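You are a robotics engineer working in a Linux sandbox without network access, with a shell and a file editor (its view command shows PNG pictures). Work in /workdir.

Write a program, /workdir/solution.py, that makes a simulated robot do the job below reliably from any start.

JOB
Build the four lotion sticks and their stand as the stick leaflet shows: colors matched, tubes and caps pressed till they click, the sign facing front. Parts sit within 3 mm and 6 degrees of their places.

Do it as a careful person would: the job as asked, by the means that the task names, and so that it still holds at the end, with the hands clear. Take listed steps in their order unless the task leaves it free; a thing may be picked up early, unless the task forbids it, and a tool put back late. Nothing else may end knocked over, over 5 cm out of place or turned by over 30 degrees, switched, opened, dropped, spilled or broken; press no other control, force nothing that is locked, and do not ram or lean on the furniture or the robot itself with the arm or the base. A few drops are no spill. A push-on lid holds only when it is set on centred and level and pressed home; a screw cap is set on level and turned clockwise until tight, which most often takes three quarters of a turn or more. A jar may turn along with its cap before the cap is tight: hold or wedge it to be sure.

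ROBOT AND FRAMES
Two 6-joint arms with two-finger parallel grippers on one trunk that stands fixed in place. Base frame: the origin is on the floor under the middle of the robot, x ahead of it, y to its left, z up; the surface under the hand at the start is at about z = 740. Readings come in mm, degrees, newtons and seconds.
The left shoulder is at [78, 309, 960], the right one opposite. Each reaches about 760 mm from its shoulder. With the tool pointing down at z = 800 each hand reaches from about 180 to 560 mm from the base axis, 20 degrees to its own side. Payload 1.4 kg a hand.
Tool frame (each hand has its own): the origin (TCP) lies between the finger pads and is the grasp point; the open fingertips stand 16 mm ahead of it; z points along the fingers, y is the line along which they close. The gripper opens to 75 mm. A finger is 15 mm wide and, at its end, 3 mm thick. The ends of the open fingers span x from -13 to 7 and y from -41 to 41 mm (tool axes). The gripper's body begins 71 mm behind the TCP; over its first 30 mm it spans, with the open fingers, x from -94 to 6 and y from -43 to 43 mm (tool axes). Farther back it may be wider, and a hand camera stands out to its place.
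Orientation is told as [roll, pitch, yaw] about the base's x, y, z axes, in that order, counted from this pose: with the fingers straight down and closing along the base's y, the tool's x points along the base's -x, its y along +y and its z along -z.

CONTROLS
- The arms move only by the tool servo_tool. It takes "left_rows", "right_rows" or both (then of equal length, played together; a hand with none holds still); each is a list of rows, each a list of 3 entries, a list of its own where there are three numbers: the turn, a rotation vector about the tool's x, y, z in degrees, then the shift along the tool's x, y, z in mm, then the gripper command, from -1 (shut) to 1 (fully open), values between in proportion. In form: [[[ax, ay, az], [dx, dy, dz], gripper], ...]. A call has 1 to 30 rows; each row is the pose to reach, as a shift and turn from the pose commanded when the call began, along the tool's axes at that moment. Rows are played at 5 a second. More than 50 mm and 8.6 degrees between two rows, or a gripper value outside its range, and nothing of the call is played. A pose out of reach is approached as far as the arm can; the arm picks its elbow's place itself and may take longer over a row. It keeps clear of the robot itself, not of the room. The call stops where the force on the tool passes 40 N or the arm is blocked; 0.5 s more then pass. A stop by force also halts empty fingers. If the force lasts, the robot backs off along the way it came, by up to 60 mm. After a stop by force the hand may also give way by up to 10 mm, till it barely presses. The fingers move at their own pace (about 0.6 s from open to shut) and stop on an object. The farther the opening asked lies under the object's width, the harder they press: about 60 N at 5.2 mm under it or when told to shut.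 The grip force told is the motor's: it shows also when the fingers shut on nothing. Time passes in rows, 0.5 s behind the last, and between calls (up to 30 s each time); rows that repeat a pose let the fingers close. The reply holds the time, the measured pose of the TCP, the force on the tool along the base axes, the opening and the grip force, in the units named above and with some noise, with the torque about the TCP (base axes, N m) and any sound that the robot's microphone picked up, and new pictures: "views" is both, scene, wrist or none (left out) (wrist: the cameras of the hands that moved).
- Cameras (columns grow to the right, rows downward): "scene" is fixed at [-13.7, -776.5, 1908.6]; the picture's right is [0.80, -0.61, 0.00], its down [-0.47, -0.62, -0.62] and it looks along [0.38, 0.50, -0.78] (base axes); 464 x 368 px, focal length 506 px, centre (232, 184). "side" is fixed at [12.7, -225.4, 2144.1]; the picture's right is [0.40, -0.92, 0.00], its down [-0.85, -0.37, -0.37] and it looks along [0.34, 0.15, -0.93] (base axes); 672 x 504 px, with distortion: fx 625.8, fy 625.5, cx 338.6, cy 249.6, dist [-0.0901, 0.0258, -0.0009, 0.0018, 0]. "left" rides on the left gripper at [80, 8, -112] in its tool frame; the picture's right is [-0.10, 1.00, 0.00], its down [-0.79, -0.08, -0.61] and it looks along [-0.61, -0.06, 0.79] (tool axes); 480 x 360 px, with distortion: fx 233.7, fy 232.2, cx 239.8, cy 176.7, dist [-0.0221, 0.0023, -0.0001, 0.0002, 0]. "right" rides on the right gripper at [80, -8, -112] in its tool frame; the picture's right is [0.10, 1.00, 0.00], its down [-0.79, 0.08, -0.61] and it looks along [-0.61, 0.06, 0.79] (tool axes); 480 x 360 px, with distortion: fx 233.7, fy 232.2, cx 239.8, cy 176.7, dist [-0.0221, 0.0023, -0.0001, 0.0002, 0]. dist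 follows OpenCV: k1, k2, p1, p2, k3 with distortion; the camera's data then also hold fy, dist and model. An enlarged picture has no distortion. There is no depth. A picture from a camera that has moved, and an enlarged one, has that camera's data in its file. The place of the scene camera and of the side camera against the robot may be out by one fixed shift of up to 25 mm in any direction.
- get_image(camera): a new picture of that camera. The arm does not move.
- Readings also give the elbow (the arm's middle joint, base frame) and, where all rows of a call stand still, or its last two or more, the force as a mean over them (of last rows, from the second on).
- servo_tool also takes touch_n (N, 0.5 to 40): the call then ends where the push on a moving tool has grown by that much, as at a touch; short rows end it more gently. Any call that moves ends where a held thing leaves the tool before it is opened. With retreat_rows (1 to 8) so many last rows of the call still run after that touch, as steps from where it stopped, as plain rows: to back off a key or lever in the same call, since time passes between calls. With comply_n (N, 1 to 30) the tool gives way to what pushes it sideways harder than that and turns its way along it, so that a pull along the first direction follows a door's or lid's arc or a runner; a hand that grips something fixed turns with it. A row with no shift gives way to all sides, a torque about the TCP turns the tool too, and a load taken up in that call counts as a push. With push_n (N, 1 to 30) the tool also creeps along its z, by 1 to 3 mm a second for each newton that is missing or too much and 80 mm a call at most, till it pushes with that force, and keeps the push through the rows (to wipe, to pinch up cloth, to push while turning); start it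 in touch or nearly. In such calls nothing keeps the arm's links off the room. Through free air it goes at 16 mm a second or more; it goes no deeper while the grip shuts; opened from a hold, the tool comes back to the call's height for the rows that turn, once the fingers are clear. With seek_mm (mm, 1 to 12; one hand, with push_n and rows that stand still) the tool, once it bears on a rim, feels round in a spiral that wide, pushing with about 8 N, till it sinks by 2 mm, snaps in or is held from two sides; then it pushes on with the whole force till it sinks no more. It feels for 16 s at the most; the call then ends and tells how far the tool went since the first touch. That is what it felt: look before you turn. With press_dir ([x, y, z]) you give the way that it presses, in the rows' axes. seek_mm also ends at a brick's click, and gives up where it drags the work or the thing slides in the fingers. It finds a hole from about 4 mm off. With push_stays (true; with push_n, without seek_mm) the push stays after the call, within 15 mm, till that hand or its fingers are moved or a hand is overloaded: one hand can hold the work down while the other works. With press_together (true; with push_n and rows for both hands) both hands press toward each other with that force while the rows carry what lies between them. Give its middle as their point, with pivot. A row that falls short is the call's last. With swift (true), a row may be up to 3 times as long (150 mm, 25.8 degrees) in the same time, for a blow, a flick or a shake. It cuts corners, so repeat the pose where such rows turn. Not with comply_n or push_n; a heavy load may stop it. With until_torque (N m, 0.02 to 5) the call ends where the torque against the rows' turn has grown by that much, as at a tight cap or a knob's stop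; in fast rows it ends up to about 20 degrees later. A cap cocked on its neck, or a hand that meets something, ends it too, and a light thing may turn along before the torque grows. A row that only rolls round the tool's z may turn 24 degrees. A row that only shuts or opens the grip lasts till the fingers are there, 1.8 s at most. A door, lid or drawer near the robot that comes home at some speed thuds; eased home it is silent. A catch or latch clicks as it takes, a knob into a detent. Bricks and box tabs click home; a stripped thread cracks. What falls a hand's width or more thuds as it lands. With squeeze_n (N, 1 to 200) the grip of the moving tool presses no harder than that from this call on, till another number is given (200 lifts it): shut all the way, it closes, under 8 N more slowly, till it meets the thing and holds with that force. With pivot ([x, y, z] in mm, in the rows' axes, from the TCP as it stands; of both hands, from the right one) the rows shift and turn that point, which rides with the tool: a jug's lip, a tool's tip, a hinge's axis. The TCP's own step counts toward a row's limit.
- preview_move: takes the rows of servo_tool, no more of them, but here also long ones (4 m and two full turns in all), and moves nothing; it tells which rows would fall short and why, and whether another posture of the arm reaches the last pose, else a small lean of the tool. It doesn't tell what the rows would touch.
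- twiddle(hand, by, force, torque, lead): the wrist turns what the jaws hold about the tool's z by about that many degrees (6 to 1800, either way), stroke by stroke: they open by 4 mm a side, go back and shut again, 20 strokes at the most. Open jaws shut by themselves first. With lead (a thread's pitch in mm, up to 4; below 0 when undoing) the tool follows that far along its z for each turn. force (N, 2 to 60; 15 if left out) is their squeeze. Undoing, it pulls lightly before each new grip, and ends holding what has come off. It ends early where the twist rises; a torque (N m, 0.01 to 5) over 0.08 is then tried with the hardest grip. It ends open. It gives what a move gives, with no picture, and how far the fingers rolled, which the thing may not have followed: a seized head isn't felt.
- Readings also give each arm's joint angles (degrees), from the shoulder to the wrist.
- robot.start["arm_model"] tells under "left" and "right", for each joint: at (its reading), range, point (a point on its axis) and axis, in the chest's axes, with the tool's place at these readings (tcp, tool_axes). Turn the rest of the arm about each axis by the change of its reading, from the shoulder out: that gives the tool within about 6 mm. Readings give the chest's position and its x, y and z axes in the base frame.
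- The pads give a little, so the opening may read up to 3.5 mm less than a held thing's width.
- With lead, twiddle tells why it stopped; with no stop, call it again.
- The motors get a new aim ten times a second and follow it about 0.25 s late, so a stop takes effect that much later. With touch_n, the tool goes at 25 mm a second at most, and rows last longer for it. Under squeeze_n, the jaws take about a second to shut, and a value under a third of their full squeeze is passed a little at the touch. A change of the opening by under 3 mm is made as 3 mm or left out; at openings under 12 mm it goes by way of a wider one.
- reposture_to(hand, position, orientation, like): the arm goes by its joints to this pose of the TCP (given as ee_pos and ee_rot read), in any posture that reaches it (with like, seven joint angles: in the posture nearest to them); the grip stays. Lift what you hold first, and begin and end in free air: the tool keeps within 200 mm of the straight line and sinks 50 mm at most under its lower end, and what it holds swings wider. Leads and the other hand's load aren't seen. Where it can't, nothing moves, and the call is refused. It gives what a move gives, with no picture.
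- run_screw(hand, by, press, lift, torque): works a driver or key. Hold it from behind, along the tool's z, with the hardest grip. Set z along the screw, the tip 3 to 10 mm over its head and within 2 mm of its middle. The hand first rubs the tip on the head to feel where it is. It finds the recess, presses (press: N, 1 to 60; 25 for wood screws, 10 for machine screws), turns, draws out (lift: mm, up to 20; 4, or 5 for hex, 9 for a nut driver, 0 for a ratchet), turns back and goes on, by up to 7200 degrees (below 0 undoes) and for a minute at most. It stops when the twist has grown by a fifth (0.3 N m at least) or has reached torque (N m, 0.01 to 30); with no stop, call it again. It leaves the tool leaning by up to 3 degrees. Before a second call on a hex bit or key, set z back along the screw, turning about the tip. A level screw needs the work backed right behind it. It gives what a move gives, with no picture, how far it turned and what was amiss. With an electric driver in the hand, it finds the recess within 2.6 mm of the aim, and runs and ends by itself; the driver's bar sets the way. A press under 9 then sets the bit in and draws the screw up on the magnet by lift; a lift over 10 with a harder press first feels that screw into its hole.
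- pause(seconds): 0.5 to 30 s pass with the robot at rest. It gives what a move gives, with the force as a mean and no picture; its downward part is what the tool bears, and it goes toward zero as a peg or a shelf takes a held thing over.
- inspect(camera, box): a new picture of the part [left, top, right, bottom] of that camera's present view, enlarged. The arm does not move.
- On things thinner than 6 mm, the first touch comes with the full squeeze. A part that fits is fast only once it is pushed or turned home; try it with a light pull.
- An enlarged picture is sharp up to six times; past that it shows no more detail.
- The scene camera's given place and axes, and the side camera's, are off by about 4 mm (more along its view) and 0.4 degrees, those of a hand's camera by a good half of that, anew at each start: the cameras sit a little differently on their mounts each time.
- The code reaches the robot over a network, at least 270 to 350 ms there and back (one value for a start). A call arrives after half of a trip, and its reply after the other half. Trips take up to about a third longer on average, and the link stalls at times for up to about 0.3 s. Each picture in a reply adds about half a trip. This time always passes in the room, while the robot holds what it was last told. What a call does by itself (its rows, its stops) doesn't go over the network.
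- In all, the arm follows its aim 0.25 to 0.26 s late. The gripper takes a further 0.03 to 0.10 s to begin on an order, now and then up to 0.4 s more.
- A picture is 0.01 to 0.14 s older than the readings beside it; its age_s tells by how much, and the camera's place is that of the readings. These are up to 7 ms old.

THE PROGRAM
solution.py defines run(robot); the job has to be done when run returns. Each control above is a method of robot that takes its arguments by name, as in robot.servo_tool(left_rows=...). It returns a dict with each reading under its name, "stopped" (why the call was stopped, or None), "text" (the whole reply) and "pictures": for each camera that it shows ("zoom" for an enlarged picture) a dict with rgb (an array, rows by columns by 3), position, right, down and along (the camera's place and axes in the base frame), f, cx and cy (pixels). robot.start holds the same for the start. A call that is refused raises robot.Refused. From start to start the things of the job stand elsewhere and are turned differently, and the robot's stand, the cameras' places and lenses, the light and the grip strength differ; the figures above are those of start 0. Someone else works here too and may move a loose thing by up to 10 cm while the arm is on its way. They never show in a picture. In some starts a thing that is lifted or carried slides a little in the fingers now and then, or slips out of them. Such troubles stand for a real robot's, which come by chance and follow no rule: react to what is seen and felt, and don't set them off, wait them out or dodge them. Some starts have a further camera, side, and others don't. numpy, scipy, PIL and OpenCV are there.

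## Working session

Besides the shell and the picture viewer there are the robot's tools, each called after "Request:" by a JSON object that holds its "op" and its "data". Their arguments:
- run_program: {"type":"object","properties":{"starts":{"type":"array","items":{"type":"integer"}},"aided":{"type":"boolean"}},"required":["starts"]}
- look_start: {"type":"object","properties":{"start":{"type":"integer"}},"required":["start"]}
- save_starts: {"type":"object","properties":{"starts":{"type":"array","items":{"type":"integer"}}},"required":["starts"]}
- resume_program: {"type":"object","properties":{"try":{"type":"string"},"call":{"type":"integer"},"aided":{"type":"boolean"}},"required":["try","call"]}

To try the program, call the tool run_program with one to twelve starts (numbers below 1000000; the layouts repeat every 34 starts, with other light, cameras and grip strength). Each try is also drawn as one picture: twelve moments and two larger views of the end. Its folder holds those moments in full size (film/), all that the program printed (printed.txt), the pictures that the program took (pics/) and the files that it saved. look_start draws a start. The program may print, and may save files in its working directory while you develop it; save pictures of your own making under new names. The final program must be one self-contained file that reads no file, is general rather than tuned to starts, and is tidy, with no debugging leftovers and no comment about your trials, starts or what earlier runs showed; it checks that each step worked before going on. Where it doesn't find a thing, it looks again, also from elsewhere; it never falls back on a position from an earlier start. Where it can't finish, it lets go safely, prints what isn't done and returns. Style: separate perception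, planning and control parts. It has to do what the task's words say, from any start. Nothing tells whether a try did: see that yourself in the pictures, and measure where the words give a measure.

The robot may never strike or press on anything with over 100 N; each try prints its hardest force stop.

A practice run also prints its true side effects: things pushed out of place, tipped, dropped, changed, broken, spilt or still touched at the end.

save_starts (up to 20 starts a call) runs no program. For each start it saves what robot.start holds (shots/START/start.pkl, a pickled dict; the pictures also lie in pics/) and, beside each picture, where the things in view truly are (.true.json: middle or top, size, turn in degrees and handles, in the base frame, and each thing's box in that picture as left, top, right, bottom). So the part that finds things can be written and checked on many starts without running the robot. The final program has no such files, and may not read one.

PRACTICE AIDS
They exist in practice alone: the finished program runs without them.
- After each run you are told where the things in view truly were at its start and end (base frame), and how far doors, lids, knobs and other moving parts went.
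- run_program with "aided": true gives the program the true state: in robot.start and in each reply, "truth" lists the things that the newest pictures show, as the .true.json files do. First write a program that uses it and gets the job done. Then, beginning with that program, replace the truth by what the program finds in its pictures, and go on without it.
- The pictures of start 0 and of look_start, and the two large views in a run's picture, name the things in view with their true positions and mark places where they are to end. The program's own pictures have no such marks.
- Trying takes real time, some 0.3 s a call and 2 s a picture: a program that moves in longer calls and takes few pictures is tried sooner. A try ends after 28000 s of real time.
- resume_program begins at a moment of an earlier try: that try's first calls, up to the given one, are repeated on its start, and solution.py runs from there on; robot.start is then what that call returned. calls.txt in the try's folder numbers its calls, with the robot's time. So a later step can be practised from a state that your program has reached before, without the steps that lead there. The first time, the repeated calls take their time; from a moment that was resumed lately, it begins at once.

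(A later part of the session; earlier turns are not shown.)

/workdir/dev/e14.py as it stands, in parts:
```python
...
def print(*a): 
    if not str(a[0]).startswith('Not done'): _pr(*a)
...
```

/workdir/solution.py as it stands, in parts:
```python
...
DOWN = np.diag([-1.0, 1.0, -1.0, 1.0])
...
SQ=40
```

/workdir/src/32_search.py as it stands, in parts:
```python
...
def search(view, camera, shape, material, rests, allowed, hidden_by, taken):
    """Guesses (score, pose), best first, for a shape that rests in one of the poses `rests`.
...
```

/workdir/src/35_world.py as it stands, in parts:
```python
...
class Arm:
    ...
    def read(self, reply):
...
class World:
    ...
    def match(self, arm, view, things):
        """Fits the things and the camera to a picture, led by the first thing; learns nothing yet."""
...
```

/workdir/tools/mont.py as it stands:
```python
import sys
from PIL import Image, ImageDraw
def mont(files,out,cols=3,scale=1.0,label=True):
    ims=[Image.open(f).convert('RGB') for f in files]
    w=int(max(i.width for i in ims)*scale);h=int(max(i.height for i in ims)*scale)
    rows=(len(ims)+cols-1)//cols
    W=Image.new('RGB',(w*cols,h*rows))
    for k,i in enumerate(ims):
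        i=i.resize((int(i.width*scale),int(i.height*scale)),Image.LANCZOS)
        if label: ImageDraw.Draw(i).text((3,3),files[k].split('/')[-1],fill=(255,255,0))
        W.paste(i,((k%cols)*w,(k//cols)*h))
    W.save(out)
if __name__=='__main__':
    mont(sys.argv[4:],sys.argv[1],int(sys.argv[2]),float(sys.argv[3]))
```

```bash
cd /workdir && cat > /tmp/retry.py <<'E'
import re,glob,numpy as np,collections
for f in sorted(glob.glob('runs/03[468]*/dev.txt')+glob.glob('runs/02[78]*/dev.txt')+glob.glob('runs/030*/dev.txt')):
    calls=collections.OrderedDict();held=None
    for l in open(f):
        m=re.match(r'\[(\d+) \d+s\]\s+fit\d+ (\w+):([\d.]+) .*seen ([\d.]+) \[[^\]]*\] \[([^\]]*)\]',l)
        if m: calls.setdefault((m[1],m[2],held),[]).append((float(m[3]),float(m[4]),np.array(m[5].replace('-',' -').split(),float)))
        if 'squeeze_n=12' in l: held=1
        if 'squeeze_n=200' in l: held=None
    o=[]
    for (c,n,h),v in calls.items():
        if not h or n in('Sta','Sig'): continue
        if v[0][0]<=0.5 or (len(v)>1 and v[1][0]<=.5):
            o.append(f'{c} {n} {v[0][0]:.2f}>{v[-1][0]:.2f}/{len(v)} s{v[0][1]:.1f} d{np.linalg.norm(v[-1][2][:3]):.0f}')
    if o: print(f[5:16],*o,sep=' | ')
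E
python3 /tmp/retry.py | cut -c1-700
```

```text
030_start15 | 234 gDia 0.50>0.50/4 s0.3 d1 | 238 gDia 0.49>0.52/4 s0.4 d1 | 444 bRef 0.50>0.51/4 s0.2 d0 | 712 sPos 0.38>0.67/4 s0.7 d8 | 836 sPos 0.00>0.00/1 s0.0 d0 | 841 sPos 0.00>0.00/1 s0.0 d0 | 844 sPos 0.00>0.00/1 s0.0 d0 | 848 sPos 0.00>0.00/1 s0.0 d0 | 851 sPos 0.00>0.00/1 s0.0 d0 | 854 sPos 0.00>0.00/1 s0.0 d0 | 857 sPos 0.00>0.00/1 s0.0 d0 | 860 sPos 0.00>0.00/1 s0.0 d0 | 863 sPos 0.00>0.00/1 s0.0 d0 | 866 sPos 0.00>0.00/1 s0.0 d0 | 869 sPos 0.00>0.00/1 s0.0 d0 | 872 sPos 0.00>0.00/1 s0.0 d0 | 877 sPos 0.00>0.00/1 s0.0 d0 | 880 sPos 0.00>0.00/1 s0.0 d0 | 883 sPos 0.00>0.00/1 s0.0 d0 | 886 sPos 0.00>0.00/1 s0.0 d0 | 889 sPos 0.00>0.00/1 s0.0 d0 | 892 sPos 0.25>0.50/4 s0.1 d1 | 901 
030_start16 | 245 gDia 0.49>0.49/1 s0.0 d0 | 247 gDia 0.48>0.48/4 s0.1 d1 | 249 gDia 0.14>0.14/1 s0.0 d0 | 425 bRef 0.33>0.79/2 s0.8 d23 | 774 sPos 0.00>0.00/1 s0.0 d0 | 779 sPos 0.00>0.00/1 s0.0 d0 | 782 sPos 0.00>0.00/1 s0.0 d0 | 786 sPos 0.00>0.00/1 s0.0 d0 | 789 sPos 0.00>0.00/1 s0.0 d0 | 792 sPos 0.00>0.00/1 s0.0 d0 | 795 sPos 0.00>0.00/1 s0.0 d0 | 798 sPos 0.00>0.00/1 s0.0 d0 | 801 sPos 0.00>0.00/1 s0.0 d0 | 804 sPos 0.00>0.00/1 s0.0 d0
030_start17 | 328 bDia 0.48>0.49/2 s0.3 d7 | 462 bRef 0.49>0.51/2 s0.3 d0 | 821 sPos 0.00>0.00/1 s0.0 d0 | 826 sPos 0.00>0.00/1 s0.0 d0 | 829 sPos 0.00>0.00/1 s0.0 d0 | 833 sPos 0.00>0.00/1 s0.0 d0 | 836 sPos 0.00>0.00/1 s0.0 d0 | 839 sPos 0.00>0.00/1 s0.0 d0 | 842 sPos 0.00>0.00/1 s0.0 d0 | 845 sPos 0.00>0.00/1 s0.0 d0 | 848 sPos 0.00>0.00/1 s0.0 d0
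030_start19 | 297 bDia 0.43>0.47/2 s0.3 d1 | 299 bDia 0.47>0.46/2 s0.3 d1 | 371 gRef 0.47>0.50/6 s0.2 d17 | 372 gRef 0.45>0.51/4 s0.2 d23 | 433 bRef 0.50>0.42/12 s0.3 d19 | 776 sPos 0.00>0.00/1 s0.0 d0 | 781 sPos 0.00>0.00/1 s0.0 d0 | 784 sPos 0.00>0.00/1 s0.0 d0 | 788 sPos 0.00>0.00/1 s0.0 d0 | 791 sPos 0.00>0.00/1 s0.0 d0 | 794 sPos 0.00>0.00/1 s0.0 d0 | 797 sPos 0.00>0.00/1 s0.0 d0 | 800 sPos 0.00>0.00/1 s0.0 d0 | 803 sPos 0.00>0.00/1 s0.0 d0 | 806 fPos 0.50>0.48/4 s0.1 d0 | 806 sPos 0.00>0.00/1 s0.0 d0
030_start6/ | 312 bDia 0.48>0.45/2 s0.4 d1 | 318 bDia 0.50>0.51/4 s0.2 d1 | 828 sPos 0.00>0.00/1 s0.0 d0 | 833 sPos 0.00>0.00/1 s0.0 d0 | 836 sPos 0.00>0.00/1 s0.0 d0 | 840 sPos 0.00>0.00/1 s0.0 d0 | 843 sPos 0.00>0.00/1 s0.0 d0 | 846 sPos 0.00>0.00/1 s0.0 d0 | 849 sPos 0.00>0.00/1 s0.0 d0 | 852 sPos 0.00>0.00/1 s0.0 d0 | 855 sPos 0.00>0.00/1 s0.0 d0
034_start0/ | 246 gDia 0.49>0.55/2 s0.4 d2 | 316 bDia 0.46>0.49/2 s0.2 d0 | 446 bTub 0.49>0.50/4 s0.9 d2 | 828 sPos 0.00>0.00/1 s0.0 d0 | 833 sPos 0.00>0.00/1 s0.0 d0 | 836 sPos 0.00>0.00/1 s0.0 d0 | 840 sPos 0.00>0.00/1 s0.0 d0 | 843 sPos 0.00>0.00/1 s0.0 d0 | 846 sPos 0.00>0.00/1 s0.0 d0 | 849 sPos 0.00>0.00/1 s0.0 d0 | 852 sPos 0.00>0.00/1 s0.0 d0 | 855 sPos 0.00>0.00/1 s0.0 d0 | 858 sPos 0.00>0.00/1 s0.0 d0 | 861 sPos 0.00>0.00/1 s0.0 d0
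034_start1/ | 256 gDia 0.43>0.44/4 s0.3 d1 | 258 gDia 0.45>0.52/4 s0.3 d8 | 260 gDia 0.46>0.49/4 s0.3 d1 | 262 gDia 0.42>0.44/4 s0.2 d1 | 289 oDia 0.48>0.50/4 s0.3 d2 | 321 bDia 0.37>0.36/4 s0.3 d7 | 323 bDia 0.37>0.35/2 s0.2 d1 | 395 gRef 0.45>0.43/12 s0.2 d19 | 396 gRef 0.47>0.45/12 s0.3 d19 | 425 oRef 0.41>0.49/12 s0.2 d17 | 426 oRef 0.46>0.43/12 s0.2 d19 | 460 bRef 0.40>0.53/6 s0.3 d12 | 687 fPos 0.50>0.50/2 s0.5 d0 | 830 sPos 0.00>0.00/1 s0.0 d0 | 835 sPos 0.00>0.00/1 s0.0 d0 | 838 sPos 0.00>0.00/1 s0.0 d0 | 842 sPos 0.00>0.00/1 s0.0 d0 | 845 sPos 0.00>0.00/1 s0.0 d0 | 848 sPos 0.00>0.00/1 s0.0 d0 | 851 sPos 0.00>0.00/1 s0.0 d0 | 854 sPos 0.00>0.00/1 s0.0 d0 | 857 sPos 0.00>0.00/1 s0.0 
034_start14 | 250 gDia 0.49>0.57/4 s0.4 d2 | 252 gDia 0.38>0.57/4 s0.3 d10 | 254 gDia 0.46>0.48/4 s0.4 d1 | 256 gDia 0.40>0.42/4 s0.4 d1 | 258 gDia 0.41>0.47/4 s0.2 d5 | 320 bDia 0.48>0.48/2 s0.3 d1 | 322 bDia 0.41>0.41/2 s0.2 d1 | 464 bRef 0.47>0.30/12 s0.2 d6 | 465 bRef 0.49>0.25/12 s0.2 d3 | 565 oTub 0.44>0.44/1 s0.0 d2 | 568 oTub 0.00>0.00/1 s0.0 d0 | 571 oCap 0.49>0.21/12 s0.4 d8 | 571 oTub 0.00>0.00/1 s0.0 d0 | 574 oCap 0.48>0.27/12 s0.3 d9 | 574 oTub 0.00>0.00/1 s0.0 d0 | 644 fPos 0.47>0.51/4 s0.5 d10 | 667 fPos 0.50>0.60/4 s0.4 d8
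034_start5/ | 244 gDia 0.47>0.52/4 s0.3 d1 | 314 bDia 0.49>0.48/2 s0.2 d1 | 772 sPos 0.00>0.00/1 s0.0 d0 | 777 sPos 0.00>0.00/1 s0.0 d0 | 780 sPos 0.00>0.00/1 s0.0 d0 | 784 sPos 0.00>0.00/1 s0.0 d0 | 787 sPos 0.00>0.00/1 s0.0 d0 | 790 sPos 0.00>0.00/1 s0.0 d0 | 793 sPos 0.00>0.00/1 s0.0 d0 | 796 sPos 0.00>0.00/1 s0.0 d0 | 799 sPos 0.00>0.00/1 s0.0 d0 | 802 fPos 0.48>0.48/1 s0.1 d0 | 802 sPos 0.00>0.00/1 s0.0 d0 | 805 fPos 0.47>0.47/1 s0.0 d0 | 805 sPos 0.00>0.00/1 s0.0 d0 | 808 fPos 0.41>0.41/1 s0.0 d0 | 808 sPos 0.00>0.00/1 s0.0 d0
034_start7/ | 312 bDia 0.48>0.48/4 s0.3 d2 | 314 bDia 0.47>0.49/4 s0.3 d1 | 316 bDia 0.48>0.51/4 s0.2 d2 | 422 oRef 0.42>0.44/12 s0.3 d20 | 449 bRef 0.44>0.51/6 s0.3 d10 | 450 bRef 0.46>0.48/12 s0.5 d12 | 559 oTub 0.25>0.25/1 s0.0 d0 | 562 oTub 0.25>0.25/1 s0.0 d0 | 565 oTub 0.25>0.25/1 s0.0 d0 | 568 oTub 0.00>0.00/1 s0.0 d0 | 571 oTub 0.00>0.00/1 s0.0 d0 | 658 fPos 0.49>0.56/4 s0.5 d8 | 779 sPos 0.00>0.00/1 s0.0 d0 | 784 sPos 0.00>0.00/1 s0.0 d0 | 787 sPos 0.00>0.00/1 s0.0 d0 | 791 sPos 0.00>0.00/1 s0.0 d0 | 794 sPos 0.00>0.00/1 s0.0 d0 | 797 sPos 0.00>0.00/1 s0.0 d0 | 800 sPos 0.00>0.00/1 s0.0 d0 | 803 sPos 0.00>0.00/1 s0.0 d0 | 806 sPos 0.00>0.00/1 s0.0 d0 | 809 sPos 0.00>0.00/1 s0.0 d0 |
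034_start8/ | 232 gDia 0.49>0.50/4 s0.3 d1 | 234 gDia 0.46>0.46/4 s0.3 d1 | 236 gDia 0.50>0.50/4 s0.3 d7 | 306 bDia 0.43>0.44/2 s0.3 d1 | 308 bDia 0.38>0.40/2 s0.2 d1 | 373 gRef 0.43>0.25/6 s0.2 d2 | 374 gRef 0.38>0.19/7 s0.2 d3 | 402 oRef 0.33>0.24/12 s0.2 d2 | 403 oRef 0.47>0.27/12 s0.2 d15 | 473 pCap 0.47>0.52/8 s0.6 d7 | 474 pCap 0.49>0.83/2 s0.7 d5 | 751 sPos 0.48>0.54/8 s0.5 d22 | 779 sPos 0.00>0.00/1 s0.0 d0 | 784 sPos 0.00>0.00/1 s0.0 d0 | 787 sPos 0.00>0.00/1 s0.0 d0 | 791 sPos 0.00>0.00/1 s0.0 d0 | 794 sPos 0.00>0.00/1 s0.0 d0 | 797 sPos 0.00>0.00/1 s0.0 d0 | 800 sPos 0.00>0.00/1 s0.0 d0 | 803 sPos 0.00>0.00/1 s0.0 d0 | 806 sPos 0.00>0.00/1 s0.0 d0 | 809 sPos 0.00>0.00/1 s0.0 d0 | 
036_start36 | 201 pDia 0.49>0.48/2 s0.3 d1 | 296 bDia 0.49>0.50/2 s0.3 d1 | 298 bDia 0.41>0.42/2 s0.3 d1 | 300 bDia 0.42>0.41/4 s0.3 d1 | 302 bDia 0.31>0.33/4 s0.2 d1 | 433 bRef 0.49>0.41/12 s0.2 d17 | 787 sPos 0.00>0.00/1 s0.0 d0 | 792 sPos 0.00>0.00/1 s0.0 d0 | 795 sPos 0.00>0.00/1 s0.0 d0 | 799 sPos 0.00>0.00/1 s0.0 d0 | 802 sPos 0.00>0.00/1 s0.0 d0 | 805 sPos 0.00>0.00/1 s0.0 d0 | 808 sPos 0.00>0.00/1 s0.0 d0 | 811 sPos 0.00>0.00/1 s0.0 d0 | 814 sPos 0.00>0.00/1 s0.0 d0 | 817 sPos 0.00>0.00/1 s0.0 d0 | 820 sPos 0.00>0.00/1 s0.0 d0
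036_start37 | 303 bDia 0.48>0.46/4 s0.2 d1 | 675 sPos 0.54>0.85/4 s0.5 d17 | 818 sPos 0.00>0.00/1 s0.0 d0 | 823 sPos 0.00>0.00/1 s0.0 d0 | 826 sPos 0.00>0.00/1 s0.0 d0 | 830 sPos 0.00>0.00/1 s0.0 d0 | 833 sPos 0.00>0.00/1 s0.0 d0 | 836 sPos 0.00>0.00/1 s0.0 d0 | 839 sPos 0.00>0.00/1 s0.0 d0 | 842 sPos 0.00>0.00/1 s0.0 d0 | 845 sPos 0.03>0.03/1 s0.1 d0
036_start38 | 328 bDia 0.46>0.47/2 s0.3 d0 | 330 bDia 0.48>0.46/2 s0.4 d1 | 334 bDia 0.46>0.46/2 s0.2 d1 | 812 sPos 0.00>0.00/1 s0.0 d0 | 817 sPos 0.00>0.00/1 s0.0 d0 | 820 sPos 0.00>0.00/1 s0.0 d0 | 824 sPos 0.00>0.00/1 s0.0 d0 | 827 sPos 0.00>0.00/1 s0.0 d0 | 830 sPos 0.00>0.00/1 s0.0 d0 | 833 sPos 0.00>0.00/1 s0.0 d0 | 836 sPos 0.00>0.00/1 s0.0 d0 | 839 sPos 0.00>0.00/1 s0.0 d0 | 842 sPos 0.00>0.00/1 s0.0 d0
036_start47 | 256 gDia 0.39>0.39/4 s0.3 d1 | 258 gDia 0.37>0.38/4 s0.4 d0 | 260 gDia 0.41>0.39/4 s0.2 d1 | 326 bDia 0.43>0.43/4 s0.5 d1 | 332 bDia 0.50>0.50/4 s0.5 d1 | 334 bDia 0.46>0.46/4 s0.5 d1 | 338 bDia 0.46>0.47/4 s0.5 d1 | 340 bDia 0.48>0.49/4 s0.5 d1 | 342 bDia 0.49>0.49/4 s0.5 d1 | 350 bDia 0.50>0.50/2 s0.5 d1 | 360 bDia 0.47>0.47/4 s0.5 d1 | 366 bDia 0.47>0.47/4 s0.5 d1 | 370 bDia 0.45>0.45/4 s0.5 d1 | 391 bDia 0.46>0.47/4 s0.5 d1 | 399 bDia 0.49>0.50/4 s0.5 d1 | 411 bDia 0.48>0.48/4 s0.5 d1 | 413 bDia 0.48>0.48/4 s0.5 d1 | 417 bDia 0.47>0.46/4 s0.5 d1 | 419 bDia 0.45>0.45/4 s0.5 d1 | 421 bDia 0.48>0.49/4 s0.5 d1 | 423 bDia 0.37>0.37/4 s0.5 d1 | 425 bDia 0.46>0.46/4 s0.5 d1 | 439 
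036_start48 | 214 pDia 0.49>0.52/2 s0.3 d1 | 216 pDia 0.49>0.65/2 s0.2 d4 | 248 gDia 0.47>0.47/4 s0.3 d0 | 252 gDia 0.47>0.51/4 s0.2 d1 | 316 bDia 0.46>0.45/2 s0.3 d0 | 318 bDia 0.40>0.41/2 s0.3 d0 | 322 bDia 0.48>0.46/2 s0.3 d0 | 324 bDia 0.44>0.46/2 s0.3 d1 | 326 bDia 0.50>0.50/1 s0.2 d0 | 574 oTub 0.42>0.42/1 s0.0 d0 | 577 oTub 0.39>0.39/1 s0.0 d0 | 826 sPos 0.00>0.00/1 s0.0 d0 | 831 sPos 0.00>0.00/1 s0.0 d0 | 834 sPos 0.00>0.00/1 s0.0 d0 | 838 sPos 0.00>0.00/1 s0.0 d0 | 841 sPos 0.00>0.00/1 s0.0 d0 | 844 sPos 0.00>0.00/1 s0.0 d0 | 847 sPos 0.00>0.00/1 s0.0 d0 | 850 sPos 0.00>0.00/1 s0.0 d0 | 853 fPos 0.42>0.46/4 s0.1 d0 | 853 sPos 0.00>0.00/1 s0.0 d0 | 856 fPos 0.47>0.52/4 s0.1 d0 | 856 
036_start51 | 237 gDia 0.47>0.48/4 s0.3 d1 | 299 bDia 0.43>0.45/2 s0.4 d1 | 301 bDia 0.42>0.41/4 s0.3 d0 | 303 bDia 0.48>0.47/4 s0.3 d0 | 305 bDia 0.46>0.46/2 s0.2 d1 | 376 gRef 0.46>0.55/12 s0.2 d16 | 405 oRef 0.48>0.50/4 s0.2 d1 | 539 oTub 0.14>0.14/1 s0.0 d0 | 542 oTub 0.00>0.00/1 s0.0 d0 | 756 sPos 0.00>0.00/1 s0.0 d0 | 761 sPos 0.00>0.00/1 s0.0 d0 | 764 sPos 0.00>0.00/1 s0.0 d0 | 768 sPos 0.00>0.00/1 s0.0 d0 | 771 sPos 0.00>0.00/1 s0.0 d0 | 774 sPos 0.00>0.00/1 s0.0 d0 | 777 sPos 0.00>0.00/1 s0.0 d0 | 780 sPos 0.00>0.00/1 s0.0 d0 | 783 sPos 0.00>0.00/1 s0.0 d0 | 786 sPos 0.00>0.00/1 s0.0 d0
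038_start40 | 217 pDia 0.49>0.49/2 s0.3 d1 | 313 bDia 0.47>0.47/2 s0.4 d1 | 315 bDia 0.45>0.45/2 s0.3 d1 | 317 bDia 0.38>0.43/2 s0.3 d6 | 319 bDia 0.44>0.49/2 s0.2 d1 | 487 pCap 0.45>0.27/10 s0.5 d20 | 490 pCap 0.42>0.37/12 s0.5 d14 | 502 pCap 0.46>0.29/6 s0.6 d18 | 685 fPos 0.50>0.50/2 s0.5 d3 | 803 sPos 0.00>0.00/1 s0.0 d0 | 808 sPos 0.00>0.00/1 s0.0 d0 | 811 sPos 0.00>0.00/1 s0.0 d0 | 815 sPos 0.00>0.00/1 s0.0 d0 | 818 sPos 0.00>0.00/1 s0.0 d0 | 821 sPos 0.00>0.00/1 s0.0 d0 | 824 sPos 0.00>0.00/1 s0.0 d0 | 827 sPos 0.00>0.00/1 s0.0 d0 | 830 sPos 0.00>0.00/1 s0.0 d0 | 833 sPos 0.00>0.00/1 s0.0 d0 | 836 sPos 0.00>0.00/1 s0.0 d0 | 839 sPos 0.00>0.00/1 s0.0 d0
038_start43 | 303 bDia 0.48>0.45/4 s0.4 d1 | 305 bDia 0.41>0.41/4 s0.3 d1 | 307 bDia 0.35>0.33/4 s0.2 d1 | 691 fPos 0.49>0.52/2 s0.6 d1 | 863 sPos 0.00>0.00/1 s0.0 d0 | 868 sPos 0.00>0.00/1 s0.0 d0 | 871 sPos 0.00>0.00/1 s0.0 d0 | 875 sPos 0.00>0.00/1 s0.0 d0 | 878 sPos 0.00>0.00/1 s0.0 d0 | 881 sPos 0.00>0.00/1 s0.0 d0 | 884 sPos 0.00>0.00/1 s0.0 d0 | 887 sPos 0.00>0.00/1 s0.0 d0 | 890 sPos 0.00>0.00/1 s0.0 d0
038_start45 | 236 gDia 0.48>0.49/4 s0.3 d1 | 238 gDia 0.48>0.47/4 s0.3 d0 | 267 oDia 0.45>0.47/4 s0.3 d2 | 269 oDia 0.42>0.45/4 s0.2 d1 | 302 bDia 0.41>0.40/4 s0.3 d1 | 304 bDia 0.19>0.22/4 s0.2 d0 | 373 gRef 0.50>0.51/8 s0.3 d22 | 374 gRef 0.45>0.50/12 s0.4 d6 | 405 oRef 0.38>0.24/12 s0.2 d25 | 406 oRef 0.40>0.20/12 s0.2 d12 | 439 bRef 0.39>0.24/12 s0.2 d2 | 649 fPos 0.45>0.67/6 s0.5 d17 | 726 sPos 0.48>0.51/12 s0.7 d19 | 729 sPos 0.46>0.67/3 s0.8 d7 | 739 sPos 0.50>0.50/2 s0.7 d6 | 786 sPos 0.00>0.00/1 s0.0 d0 | 791 sPos 0.00>0.00/1 s0.0 d0 | 794 sPos 0.00>0.00/1 s0.0 d0 | 798 sPos 0.00>0.00/1 s0.0 d0 | 801 sPos 0.00>0.00/1 s0.0 d0 | 804 sPos 0.00>0.00/1 s0.0 d0 | 807 sPos 0.00>0.00/1 s0.0
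038_start46 | 246 gDia 0.33>0.56/4 s0.3 d7 | 248 gDia 0.41>0.62/4 s0.3 d8 | 313 bDia 0.47>0.54/2 s0.3 d1 | 317 bDia 0.48>0.52/2 s0.4 d1 | 693 fPos 0.50>0.50/1 s0.5 d0 | 819 sPos 0.00>0.00/1 s0.0 d0 | 824 sPos 0.00>0.00/1 s0.0 d0 | 827 sPos 0.00>0.00/1 s0.0 d0 | 831 sPos 0.00>0.00/1 s0.0 d0 | 834 sPos 0.00>0.00/1 s0.0 d0 | 837 sPos 0.00>0.00/1 s0.0 d0 | 840 sPos 0.00>0.00/1 s0.0 d0 | 843 sPos 0.00>0.00/1 s0.0 d0 | 846 sPos 0.00>0.00/1 s0.0 d0 | 849 fPos 0.46>0.55/4 s0.1 d1 | 849 sPos 0.00>0.00/1 s0.0 d0 | 852 fPos 0.42>0.51/4 s0.1 d1 | 852 sPos 0.00>0.00/1 s0.0 d0
038_start49 | 302 bDia 0.50>0.49/2 s0.3 d0 | 342 pRef 0.50>0.50/1 s0.2 d1 | 444 bRef 0.46>0.53/12 s0.3 d19 | 445 bRef 0.49>0.37/12 s0.9 d8 | 563 oTub 0.14>0.14/1 s0.0 d0 | 566 oTub 0.00>0.00/1 s0.0 d0
038_start50 | 241 gDia 0.46>0.45/2 s0.3 d1 | 243 gDia 0.48>0.48/2 s0.3 d1 | 304 bDia 0.43>0.43/2 s0.3 d1 | 306 bDia 0.42>0.42/4 s0.3 d1 | 308 bDia 0.41>0.39/2 s0.2 d1 | 341 pRef 0.49>0.50/6 s0.4 d15 | 342 pRef 0.50>0.51/2 s0.4 d7 | 372 gRef 0.50>0.39/12 s0.3 d10 | 373 gRef 0.45>0.33/12 s0.3 d13 | 431 bRef 0.43>0.49/12 s0.3 d15 | 432 bRef 0.42>0.28/12 s0.3 d17 | 770 sPos 0.00>0.00/1 s0.0 d0 | 775 sPos 0.00>0.00/1 s0.0 d0 | 778 sPos 0.00>0.00/1 s0.0 d0 | 782 sPos 0.00>0.00/1 s0.0 d0 | 785 sPos 0.00>0.00/1 s0.0 d0 | 788 sPos 0.00>0.00/1 s0.0 d0 | 791 sPos 0.00>0.00/1 s0.0 d0 | 794 sPos 0.00>0.00/1 s0.0 d0 | 797 sPos 0.00>0.00/1 s0.0 d0 | 800 sPos 0.00>0.00/1 s0.0 d0 | 803 sPos 0.00>0.00/1 s0.0 
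```

```bash
cd /workdir && awk '/===== second post/{s=1} s' runs/036_start37/dev.txt | grep -E "held|come|aim|dip|add_eye|sPos:[0-9.]+ .*seen" | grep -vE "fit[0-9]+ (Sta|fPos)" | head -24 | cut -c1-170; echo; grep -E "^\[(42[1-7]) " runs/030_start16/dev.txt | cut -c1-170 | head -14
```

```text
[656 936s]   fit415 sPos:0.94 (1) seen 1.00 [-0.7  0.7  0.4  0.1  0.2  0.1] [ 0.2 -0.  -0.1  0.  -0.1 -0.3]
[658 938s]   fit416 sPos:0.94 (1) seen 1.00 [ 0.3 -0.   0.7 -0.   0.2  0. ] [ 0.1 -0.  -0.1  0.  -0.1 -0.1]
[664 946s]   fit417 sPos:0.71 (1) seen 0.72 [ 0. -0.  0. -0. -0. -0.] [ 2.5  0.6 -1.9  0.3 -0.9 -0. ]
[664 946s] held [ 43.3   0.7 121.3] [ 0.7  0.3 -0. ] 15.4
[668 952s]   fit420 sPos:0.73 Sta:0.95 bCap:0.81 bTub:0.46 (5) seen 0.73 [-0.1 -0.3 -0.   0.1 -0.   0. ] [-0.1 -0.  -0.1  0.1  0.   0. ]
[668 952s]   fit421 sPos:0.73 Sta:0.95 bCap:0.81 (3) seen 0.73 [-0.1 -0.3  0.1  0.1 -0.   0. ] [-0.1 -0.  -0.1  0.1  0.   0. ]
[668 952s] come second post 11 [ 1.4 -0.7 34.1] [ 0.3 -0.   0.4] grasp [ 43.5   0.4 123.1] F [-2.5  4.2 -2. ]
[672 958s]   fit426 sPos:0.68 Sta:0.08 bCap:0.47 bTub:0.14 (8) seen 0.65 [-4.3  1.3  7.  -0.  -0.2 -0.2] [1.7 4.4 0.1 1.3 0.  0.6]
[672 958s]   fit427 sPos:0.68 (1) seen 0.65 [-1.5  0.7  2.7 -0.2 -0.5 -0.3] [ 1.   1.3 -1.2  0.9  0.1  0.7]
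[673 958s]   fit432 sPos:0.72 Sta:0.96 bCap:0.82 bTub:0.47 (5) seen 0.72 [-0.2  0.1 -0.   0.1  0.  -0. ] [-0.4 -0.6 -0.2 -0.3  0.  -0. ]
[673 958s]   fit433 sPos:0.72 Sta:0.95 bCap:0.82 (3) seen 0.72 [-0.3  0.   0.1  0.1  0.  -0. ] [-0.4 -0.6 -0.2 -0.2  0.  -0. ]
[673 958s] add_eye second post 21 [ 1.8 -1.3 33.6] [ 0.8 -0.1  1. ] grasp [ 43.7   0.4 123.7] F [ 0.3 -0.9  1.2]
[675 964s]   fit434 sPos:0.54 Sta:0.01 bCap:0.47 bTub:0.12 (8) seen 0.48 [-2.9  1.7  1.5 -0.1 -0.  -0.1] [0.9 3.9 0.7 0.7 0.1 0.2]
[675 964s]   fit435 sPos:0.47 (1) seen 0.60 [-0.9  0.1  0.3 -0.1 -0.  -0.1] [ 0.8  1.5 -0.1  0.7  0.   0.2]
[675 964s]   fit436 sPos:0.91 Sta:0.10 bCap:0.50 bTub:0.11 (8) seen 0.43 [-1.7  2.1  5.   0.1  0.5 -0.1] [ 0.8  4.3 16.7  1.   0.   0.3]
[675 964s]   fit437 sPos:0.85 bCap:0.51 (2) seen 0.46 [-1.6  2.4  3.3 -0.1  0.  -0.1] [ 1.6  3.9 16.8  0.7 -0.   0.3]
[676 964s]   fit442 sPos:0.67 Sta:0.79 bCap:0.79 bTub:0.51 (5) seen 0.52 [-1.   0.1 -0.5  0.   0.  -0. ] [-1.1 -0.6 -0.   0.1 -0.   0. ]
[676 964s]   fit443 sPos:0.68 Sta:0.81 bCap:0.79 bTub:0.51 (4) seen 0.52 [-1.   0.1 -0.5  0.   0.  -0. ] [-1.1 -0.6 -0.   0.1 -0.   0. ]
[676 964s] aim second post 21 [-2.1  4.9 39. ] [1.  0.2 0.3] grasp [ 40.6   0.6 106.8] F [ 1.2 -3.4 -0.4]
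[678 969s]   fit444 sPos:0.66 Sta:0.09 bCap:0.47 bTub:0.12 (8) seen 0.49 [-1.4 -0.7  2.   0.1  0.3  0.1] [ 1.2  0.3 -0.1  0.  -0.   0.4]
[678 969s]   fit445 sPos:0.69 (1) seen 0.52 [-0.6  0.3  0.2  0.   0.  -0.1] [ 1.4 -0.4 -0.2 -0.2 -0.   0.6]
[679 969s]   fit450 sPos:0.64 Sta:0.93 bCap:0.79 bTub:0.53 (6) seen 0.69 [-1.  -0.2 -0.4  0.  -0.1 -0.1] [-0.8  1.  -2.6  0.5 -0.1  0. ]
[679 969s]   fit451 sPos:0.64 Sta:0.93 bCap:0.79 bTub:0.53 (5) seen 0.69 [-1.  -0.2 -0.4  0.  -0.1 -0.1] [-0.8  1.  -2.6  0.5 -0.1  0. ]
[679 969s] aim second post 21 [ 0.3  0.3 19.2] [ 0.4 -0.4  0.4] grasp [ 41.9   0.8 108.1] F [ 2.5 -4.3 -0.2]

[421 606s]   R n=1 [ 0.9  0.3 -0.3] err [ 0.7  0.1 -0.2] at [ 533.1 -301.4  799.2] F [-6.1 -0.4  1.3] w 44.9 0.0 
[422 609s]   R n=2 [0. 0. 0.] squeeze_n=12 err [ 0.6  0.3 -1.4] at [ 533.7 -301.1  797.8] F [ 4.6 -0.1  0. ] w 21.8 14.4 
[423 612s]   R n=6 [-0.1 -0.  39.8] err [ 0.9 -0.4 -2.5] at [ 534.6 -301.4  835.1] F [-0.4  0.  -1.8] w 21.4 9.1 
[424 613s]   R n=2 [0. 0. 0.] squeeze_n=15 err [ 0.2 -0.2  0.6] at [ 534.8 -301.6  835.8] F [ 0.9  0.1 -2.2] w 21.1 14.1 
[425 613s]   fit245 bRef:0.33 Sig:0.77 (2) seen 0.82 [-0.2  0.1 -0.8 -0.   0.2  0.1] [-0.3 -0.1 -7.5 -0.  -2.9  0.1]
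[425 613s]   fit246 bRef:0.79 Sig:0.73 (2) seen 0.91 [-0.3 -0.  -0.8  0.   0.2  0.1] [ -2.7  -0.6 -22.5  -0.7   1.5   0.1]
[425 613s] held [18.7 -0.7 72.6] [-0.7  1.5  0. ] 21.1
[427 618s]   R n=13 [-257.4  188.3   90.5] err [-2.2  0.7  1. ] at [ 270.2 -104.3  929.4] F [2.6 1.6 0.5] w 21.1 14.8 
```

```bash
cd /workdir && grep -E "^\[(67[0-2]) " runs/036_start37/dev.txt | cut -c1-170; python3 tools/mont.py /tmp/m.png 3 1 runs/036_start37/fit/{0422,0425,0426,0433,0437,0443}.jpg
```

```text
[670 958s]   R n=15 [ -97.6  206.8 -101. ] err [ 0.9 -1.2  1.5] at [ 203.1 -152.7  894.9] F [ 0.3 -0.9  1.2] w 74.9 0.1 
[671 958s]   fit422 Sta:0.10 gDia:0.00 oDia:0.00 gTub:0.38 (8) seen 0.71 [-1.9 -0.1 -1.  -0.2  0.1  0.4] [ 0.4 -0.3  0.1  0.   0.   0. ]
[671 958s]   fit423 Sta:0.10 gCap:0.74 oCap:0.74 (3) seen 0.69 [-1.9  0.4 -0.6 -0.2  0.2  0.3] [ 0.5 -0.3  0.   0.   0.   0.1]
[671 958s]   fit424 Sta:0.10 gDia:0.00 oDia:0.00 gTub:0.38 (8) seen 0.71 [-0.3 -0.1 -1.2 -0.2  0.   0.1] [ 3.2 -1.4  0.2  0.   0.  -0.2]
[671 958s]   fit425 Sta:0.10 gCap:0.74 oCap:0.72 (3) seen 0.69 [-0.2 -0.1 -0.9 -0.2  0.1  0.1] [ 3.1 -1.5  0.1  0.   0.  -0.2]
[672 958s]   fit426 sPos:0.68 Sta:0.08 bCap:0.47 bTub:0.14 (8) seen 0.65 [-4.3  1.3  7.  -0.  -0.2 -0.2] [1.7 4.4 0.1 1.3 0.  0.6]
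[672 958s]   fit427 sPos:0.68 (1) seen 0.65 [-1.5  0.7  2.7 -0.2 -0.5 -0.3] [ 1.   1.3 -1.2  0.9  0.1  0.7]
[672 958s]   fit428 Sta:0.33 oDia:0.00 oTub:0.41 gCap:0.74 (8) seen 0.18 [-2.3  0.  -4.5 -0.1  0.3  0.4] [-0.4 -1.1  0.7 -0.   0.  -0. ]
[672 958s]   fit429 Sta:0.07 gCap:0.52 oCap:0.49 bCap:0.45 (4) seen 0.17 [-3.2  0.3  0.   0.4  0.6  0. ] [ 0.3 -0.5  0.4 -0.1 -0.1  0.1]
[672 958s]   fit430 Sta:0.32 oDia:0.00 oTub:0.42 gCap:0.73 (8) seen 0.19 [ 2.3  0.3 -4.4 -0.2  0.2 -0.1] [ 6.5 -2.8  0.8 -0.1 -0.  -0.4]
[672 958s]   fit431 Sta:0.30 gCap:0.73 oCap:0.81 bCap:0.78 (4) seen 0.18 [ 2.3  0.2 -4.2 -0.2  0.1 -0.1] [ 6.8 -2.4  0.7 -0.1 -0.  -0.3]
```

View /tmp/m.png

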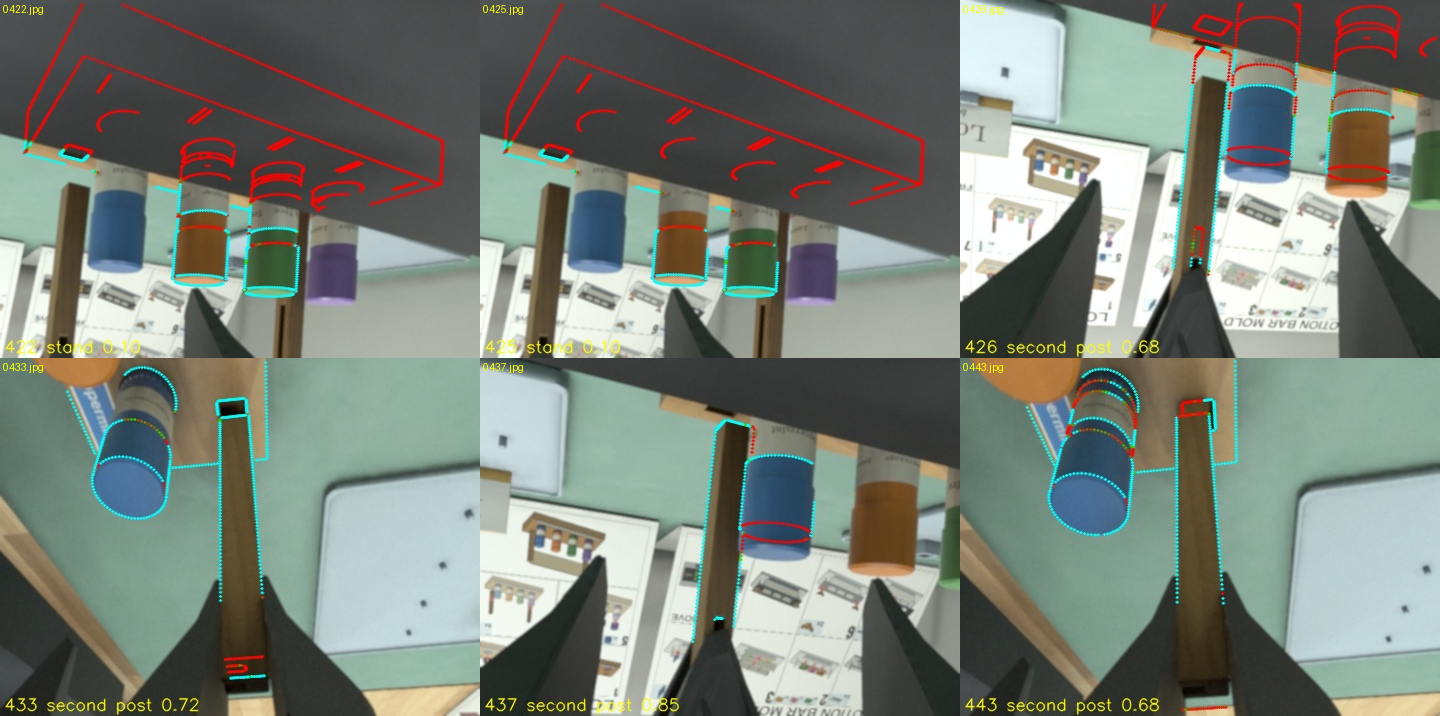

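```bash
cd /workdir && grep -E "^\[(659|66[0-8]) " runs/036_start37/dev.txt | grep -v "fit[0-9]" | cut -c1-170; python3 tools/mont.py /tmp/m.png 3 1 runs/036_start37/fit/{0416,0417,0421}.jpg
```

```text
[659 940s]   L n=2 [  6.4  -0.4 -15.1] err [0.8 0.7 2.7] at [588.3 247.7 880. ] F [-6.7  0.6 -1.7] w 38.2 0.0 
[660 941s]   L n=1 [ 1.5 -0.7 -8.2] err [ 0.6 -0.2  0.2] at [590.4 246.8 872. ] F [-9.5  1.5  0. ] w 38.2 0.1 
[661 943s]   L n=2 [0. 0. 0.] squeeze_n=12 err [-1.  -1.1 -3.5] at [589.4 245.7 868.6] F [ 7.6 -0.9  1. ] w 15.8 7.5 
[662 945s]   L n=6 [-0.1  0.  40. ] err [1.7 0.9 3.9] at [591.2 246.4 912.3] F [-8.4  0.8 -2.2] w 15.8 7.6 
[663 946s]   L n=2 [0. 0. 0.] squeeze_n=40 err [-1.  -0.3 -2.2] at [590.2 246.1 910.2] F [4.4 0.  1.7] w 15.4 38.0 
[664 946s] held [ 43.3   0.7 121.3] [ 0.7  0.3 -0. ] 15.4
[666 952s]   L n=16 [-268.1 -363.2    8.5] err [ 1.8  1.  -0.5] at [ 334.8 -111.8  918.5] F [-2.5  4.2 -2. ] w 15.2 38.2 
[668 952s] come second post 11 [ 1.4 -0.7 34.1] [ 0.3 -0.   0.4] grasp [ 43.5   0.4 123.1] F [-2.5  4.2 -2. ]
```

View /tmp/m.png

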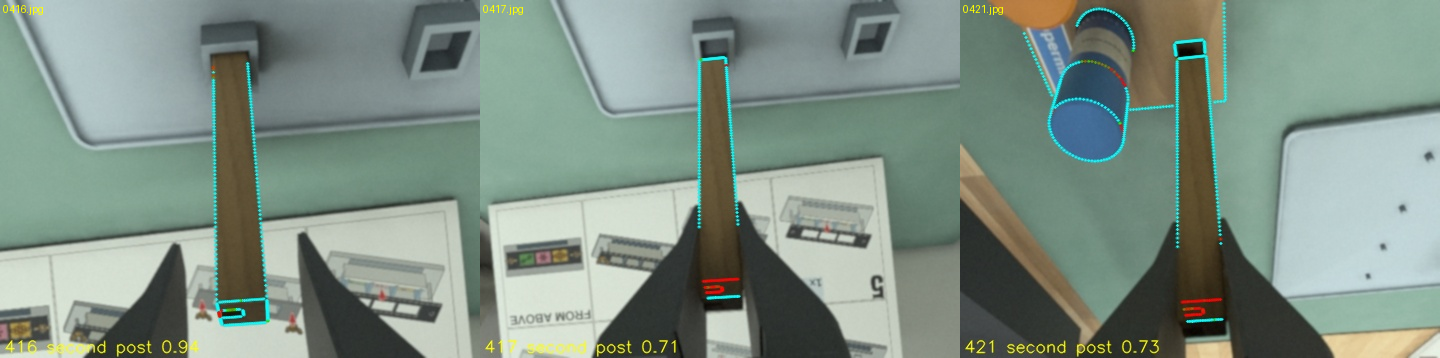

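```bash
cd /workdir && cat > /tmp/held.py <<'E'
import re,glob,numpy as np,collections
H={'dial':42,'tube':30,'refill':49,'cap':20,'post':122,'sign':52}
D=collections.defaultdict(list)
for f in sorted(glob.glob('runs/0[23]*/dev.txt')):
    t=open(f).read()
    if f<'runs/026': continue
    for blk in t.split('===== ')[1:]:
        m=re.match(r'(?:\w+ )?(\w+) (left|right) tilt (\d+)',blk);h=re.search(r'\[(\d+) \d+s\] held \[([^\]]*)\]',blk)
        if not m or not h or 'squeeze_n=12' not in blk[:h.start()]: continue
        k=m[1];p=np.array(h[2].split(),float)-(-2,0,6);d=np.hypot(p[0],p[2])-H[k]
        if k=='dial' and f<'runs/031': continue
        D[k].append((d,f[5:16],h[1]))
for k,v in D.items():
    d=np.array([x[0] for x in v]);print(k,len(d),'pct',np.percentile(d,[1,10,50,90,99]).round(1),[(round(a),b,c) for a,b,c in v if abs(a-np.median(d))>5.5])
E
python3 /tmp/held.py
```

```text
tube 117 pct [-4.7 -2.1 -0.7  1.   2.7] []
refill 118 pct [-4.7 -2.2 -0.8  1.7  7.2] [(6, '026_start10', '403'), (7, '026_start13', '342'), (21, '030_start16', '425'), (7, '038_start46', '361')]
cap 116 pct [-2.4 -1.6 -0.6  0.5  1.6] []
post 83 pct [-4.3 -2.6 -0.2  2.3  5.3] [(6, '038_start50', '627')]
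sign 34 pct [-2.8 -1.6  0.3  2.5  2.8] []
dial 72 pct [-2.1 -1.5 -0.8  0.   0.6] []
```

```bash
cd /workdir && cat > /tmp/e21.py <<'E'

def run(robot):
    s=robot.start
    R=Rotation.from_euler("xyz", s["right_ee_rot"], degrees=True).as_matrix()@DOWN[:3,:3]
    up=R[2]
    robot.inspect(camera='right',box=[120,20,360,200])
    r=robot.servo_tool(right_rows=[[[0,0,0],(up*h).tolist(),-1] for h in (6.7,13.3,20,26.7,33.3,40,40)],squeeze_n=SQ)
    robot.inspect(camera='right',box=[120,20,360,200])
    print(r['t'],r['right_ee_pos'],r['right_ft_force'],r['right_gripper_width'],r['right_finger_force'],r['stopped'])
E
(cat src/[0-9]*.py /tmp/e21.py; echo "SQ=12") > solution.py
```

```text
(no output)
```

Request:
{"op": "resume_program", "data": {"try": "runs/038_start46", "call": 342}}

```text
start 46: the program ran to its end; ended at 515 s after 3 calls; force stops 0; side effects: none; picture: runs/045_start46/film.png
truly, at the start (base frame, mm): counter stand middle [489.0, -90.0, 755.0], turned -86.0 degrees; purple twist dial middle [487.0, 204.0, 772.0], turned -86.0 degrees; purple balm refill middle [515.0, -533.0, 774.0], turned -82.0 degrees; green twist dial middle [477.0, 336.0, 772.0], turned -86.0 degrees; green balm refill middle [497.0, -402.0, 774.0], turned -82.0 degrees; orange twist dial middle [491.0, 138.0, 772.0], turned -86.0 degrees; orange balm refill middle [506.0, -467.0, 774.0], turned -82.0 degrees; blue twist dial middle [482.0, 270.0, 772.0], turned -86.0 degrees; blue balm refill middle [488.0, -337.0, 774.0], turned -82.0 degrees; slotted post middle [650.0, 299.0, 820.0], turned -86.0 degrees; slotted post middle [657.0, 199.0, 820.0], turned -86.0 degrees; wooden sign middle [595.0, -422.0, 775.0], turned -82.0 degrees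; purple tube middle [557.0, 275.0, 771.0], turned -86.0 degrees; purple cap middle [414.0, -347.0, 760.0], turned -82.0 degrees; green tube middle [566.0, 143.0, 771.0], turned -86.0 degrees; green cap middle [431.0, -478.0, 760.0], turned -82.0 degrees
truly, at the end (base frame, mm): counter stand middle [301.0, -15.0, 755.0], turned -90.0 degrees; purple twist dial middle [289.0, 73.0, 790.0], turned -119.0 degrees; purple balm refill middle [515.0, -533.0, 774.0], turned -86.0 degrees; green twist dial middle [290.0, 14.0, 790.0], turned -131.0 degrees; green balm refill middle [497.0, -402.0, 774.0], turned -82.0 degrees; orange twist dial middle [289.0, -44.0, 790.0], turned -130.0 degrees; orange balm refill middle [506.0, -467.0, 774.0], turned -82.0 degrees; blue twist dial middle [288.0, -103.0, 790.0], turned -146.0 degrees; blue balm refill middle [488.0, -337.0, 774.0], turned -82.0 degrees; slotted post middle [650.0, 299.0, 820.0], turned -86.0 degrees; slotted post middle [657.0, 199.0, 820.0], turned -86.0 degrees; wooden sign middle [595.0, -422.0, 775.0], turned -82.0 degrees; purple tube middle [289.0, 73.0, 807.0], turned -92.0 degrees; purple cap middle [414.0, -347.0, 760.0], turned -82.0 degrees; green tube middle [290.0, 14.0, 807.0], turned -90.0 degrees; green cap middle [431.0, -478.0, 760.0], turned -82.0 degrees
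514.7 [513.4, -538.0, 835.5] [-6.4, 2.8, -0.4] 0.0 10.3 stopped in row 7 (right hand): the held thing left the tool; the commanded pose is now the measured one
```

```bash
cd /workdir && (cat src/[0-9]*.py /tmp/e21.py; echo "SQ=25") > solution.py
```

```text
(no output)
```

Request:
{"op": "resume_program", "data": {"try": "runs/038_start46", "call": 342}}

```text
start 46: the program ran to its end; ended at 515 s after 3 calls; force stops 0; side effects: stick purple balm is still touched; picture: runs/046_start46/film.png
truly, at the start (base frame, mm): counter stand middle [489.0, -90.0, 755.0], turned -86.0 degrees; purple twist dial middle [487.0, 204.0, 772.0], turned -86.0 degrees; purple balm refill middle [515.0, -533.0, 774.0], turned -82.0 degrees; green twist dial middle [477.0, 336.0, 772.0], turned -86.0 degrees; green balm refill middle [497.0, -402.0, 774.0], turned -82.0 degrees; orange twist dial middle [491.0, 138.0, 772.0], turned -86.0 degrees; orange balm refill middle [506.0, -467.0, 774.0], turned -82.0 degrees; blue twist dial middle [482.0, 270.0, 772.0], turned -86.0 degrees; blue balm refill middle [488.0, -337.0, 774.0], turned -82.0 degrees; slotted post middle [650.0, 299.0, 820.0], turned -86.0 degrees; slotted post middle [657.0, 199.0, 820.0], turned -86.0 degrees; wooden sign middle [595.0, -422.0, 775.0], turned -82.0 degrees; purple tube middle [557.0, 275.0, 771.0], turned -86.0 degrees; purple cap middle [414.0, -347.0, 760.0], turned -82.0 degrees; green tube middle [566.0, 143.0, 771.0], turned -86.0 degrees; green cap middle [431.0, -478.0, 760.0], turned -82.0 degrees
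truly, at the end (base frame, mm): counter stand middle [301.0, -15.0, 755.0], turned -90.0 degrees; purple twist dial middle [289.0, 73.0, 790.0], turned -119.0 degrees; purple balm refill middle [515.0, -533.0, 811.0], turned -82.0 degrees; green twist dial middle [290.0, 14.0, 790.0], turned -131.0 degrees; green balm refill middle [497.0, -402.0, 774.0], turned -82.0 degrees; orange twist dial middle [289.0, -44.0, 790.0], turned -130.0 degrees; orange balm refill middle [506.0, -467.0, 774.0], turned -82.0 degrees; blue twist dial middle [288.0, -103.0, 790.0], turned -146.0 degrees; blue balm refill middle [488.0, -337.0, 774.0], turned -82.0 degrees; slotted post middle [650.0, 299.0, 820.0], turned -86.0 degrees; slotted post middle [657.0, 199.0, 820.0], turned -86.0 degrees; wooden sign middle [595.0, -422.0, 775.0], turned -82.0 degrees; purple tube middle [289.0, 73.0, 807.0], turned -92.0 degrees; purple cap middle [414.0, -347.0, 760.0], turned -82.0 degrees; green tube middle [290.0, 14.0, 807.0], turned -90.0 degrees; green cap middle [431.0, -478.0, 760.0], turned -82.0 degrees
513.8 [513.5, -538.2, 834.5] [-1.5, 1.0, -2.1] 21.8 23.7 None
```

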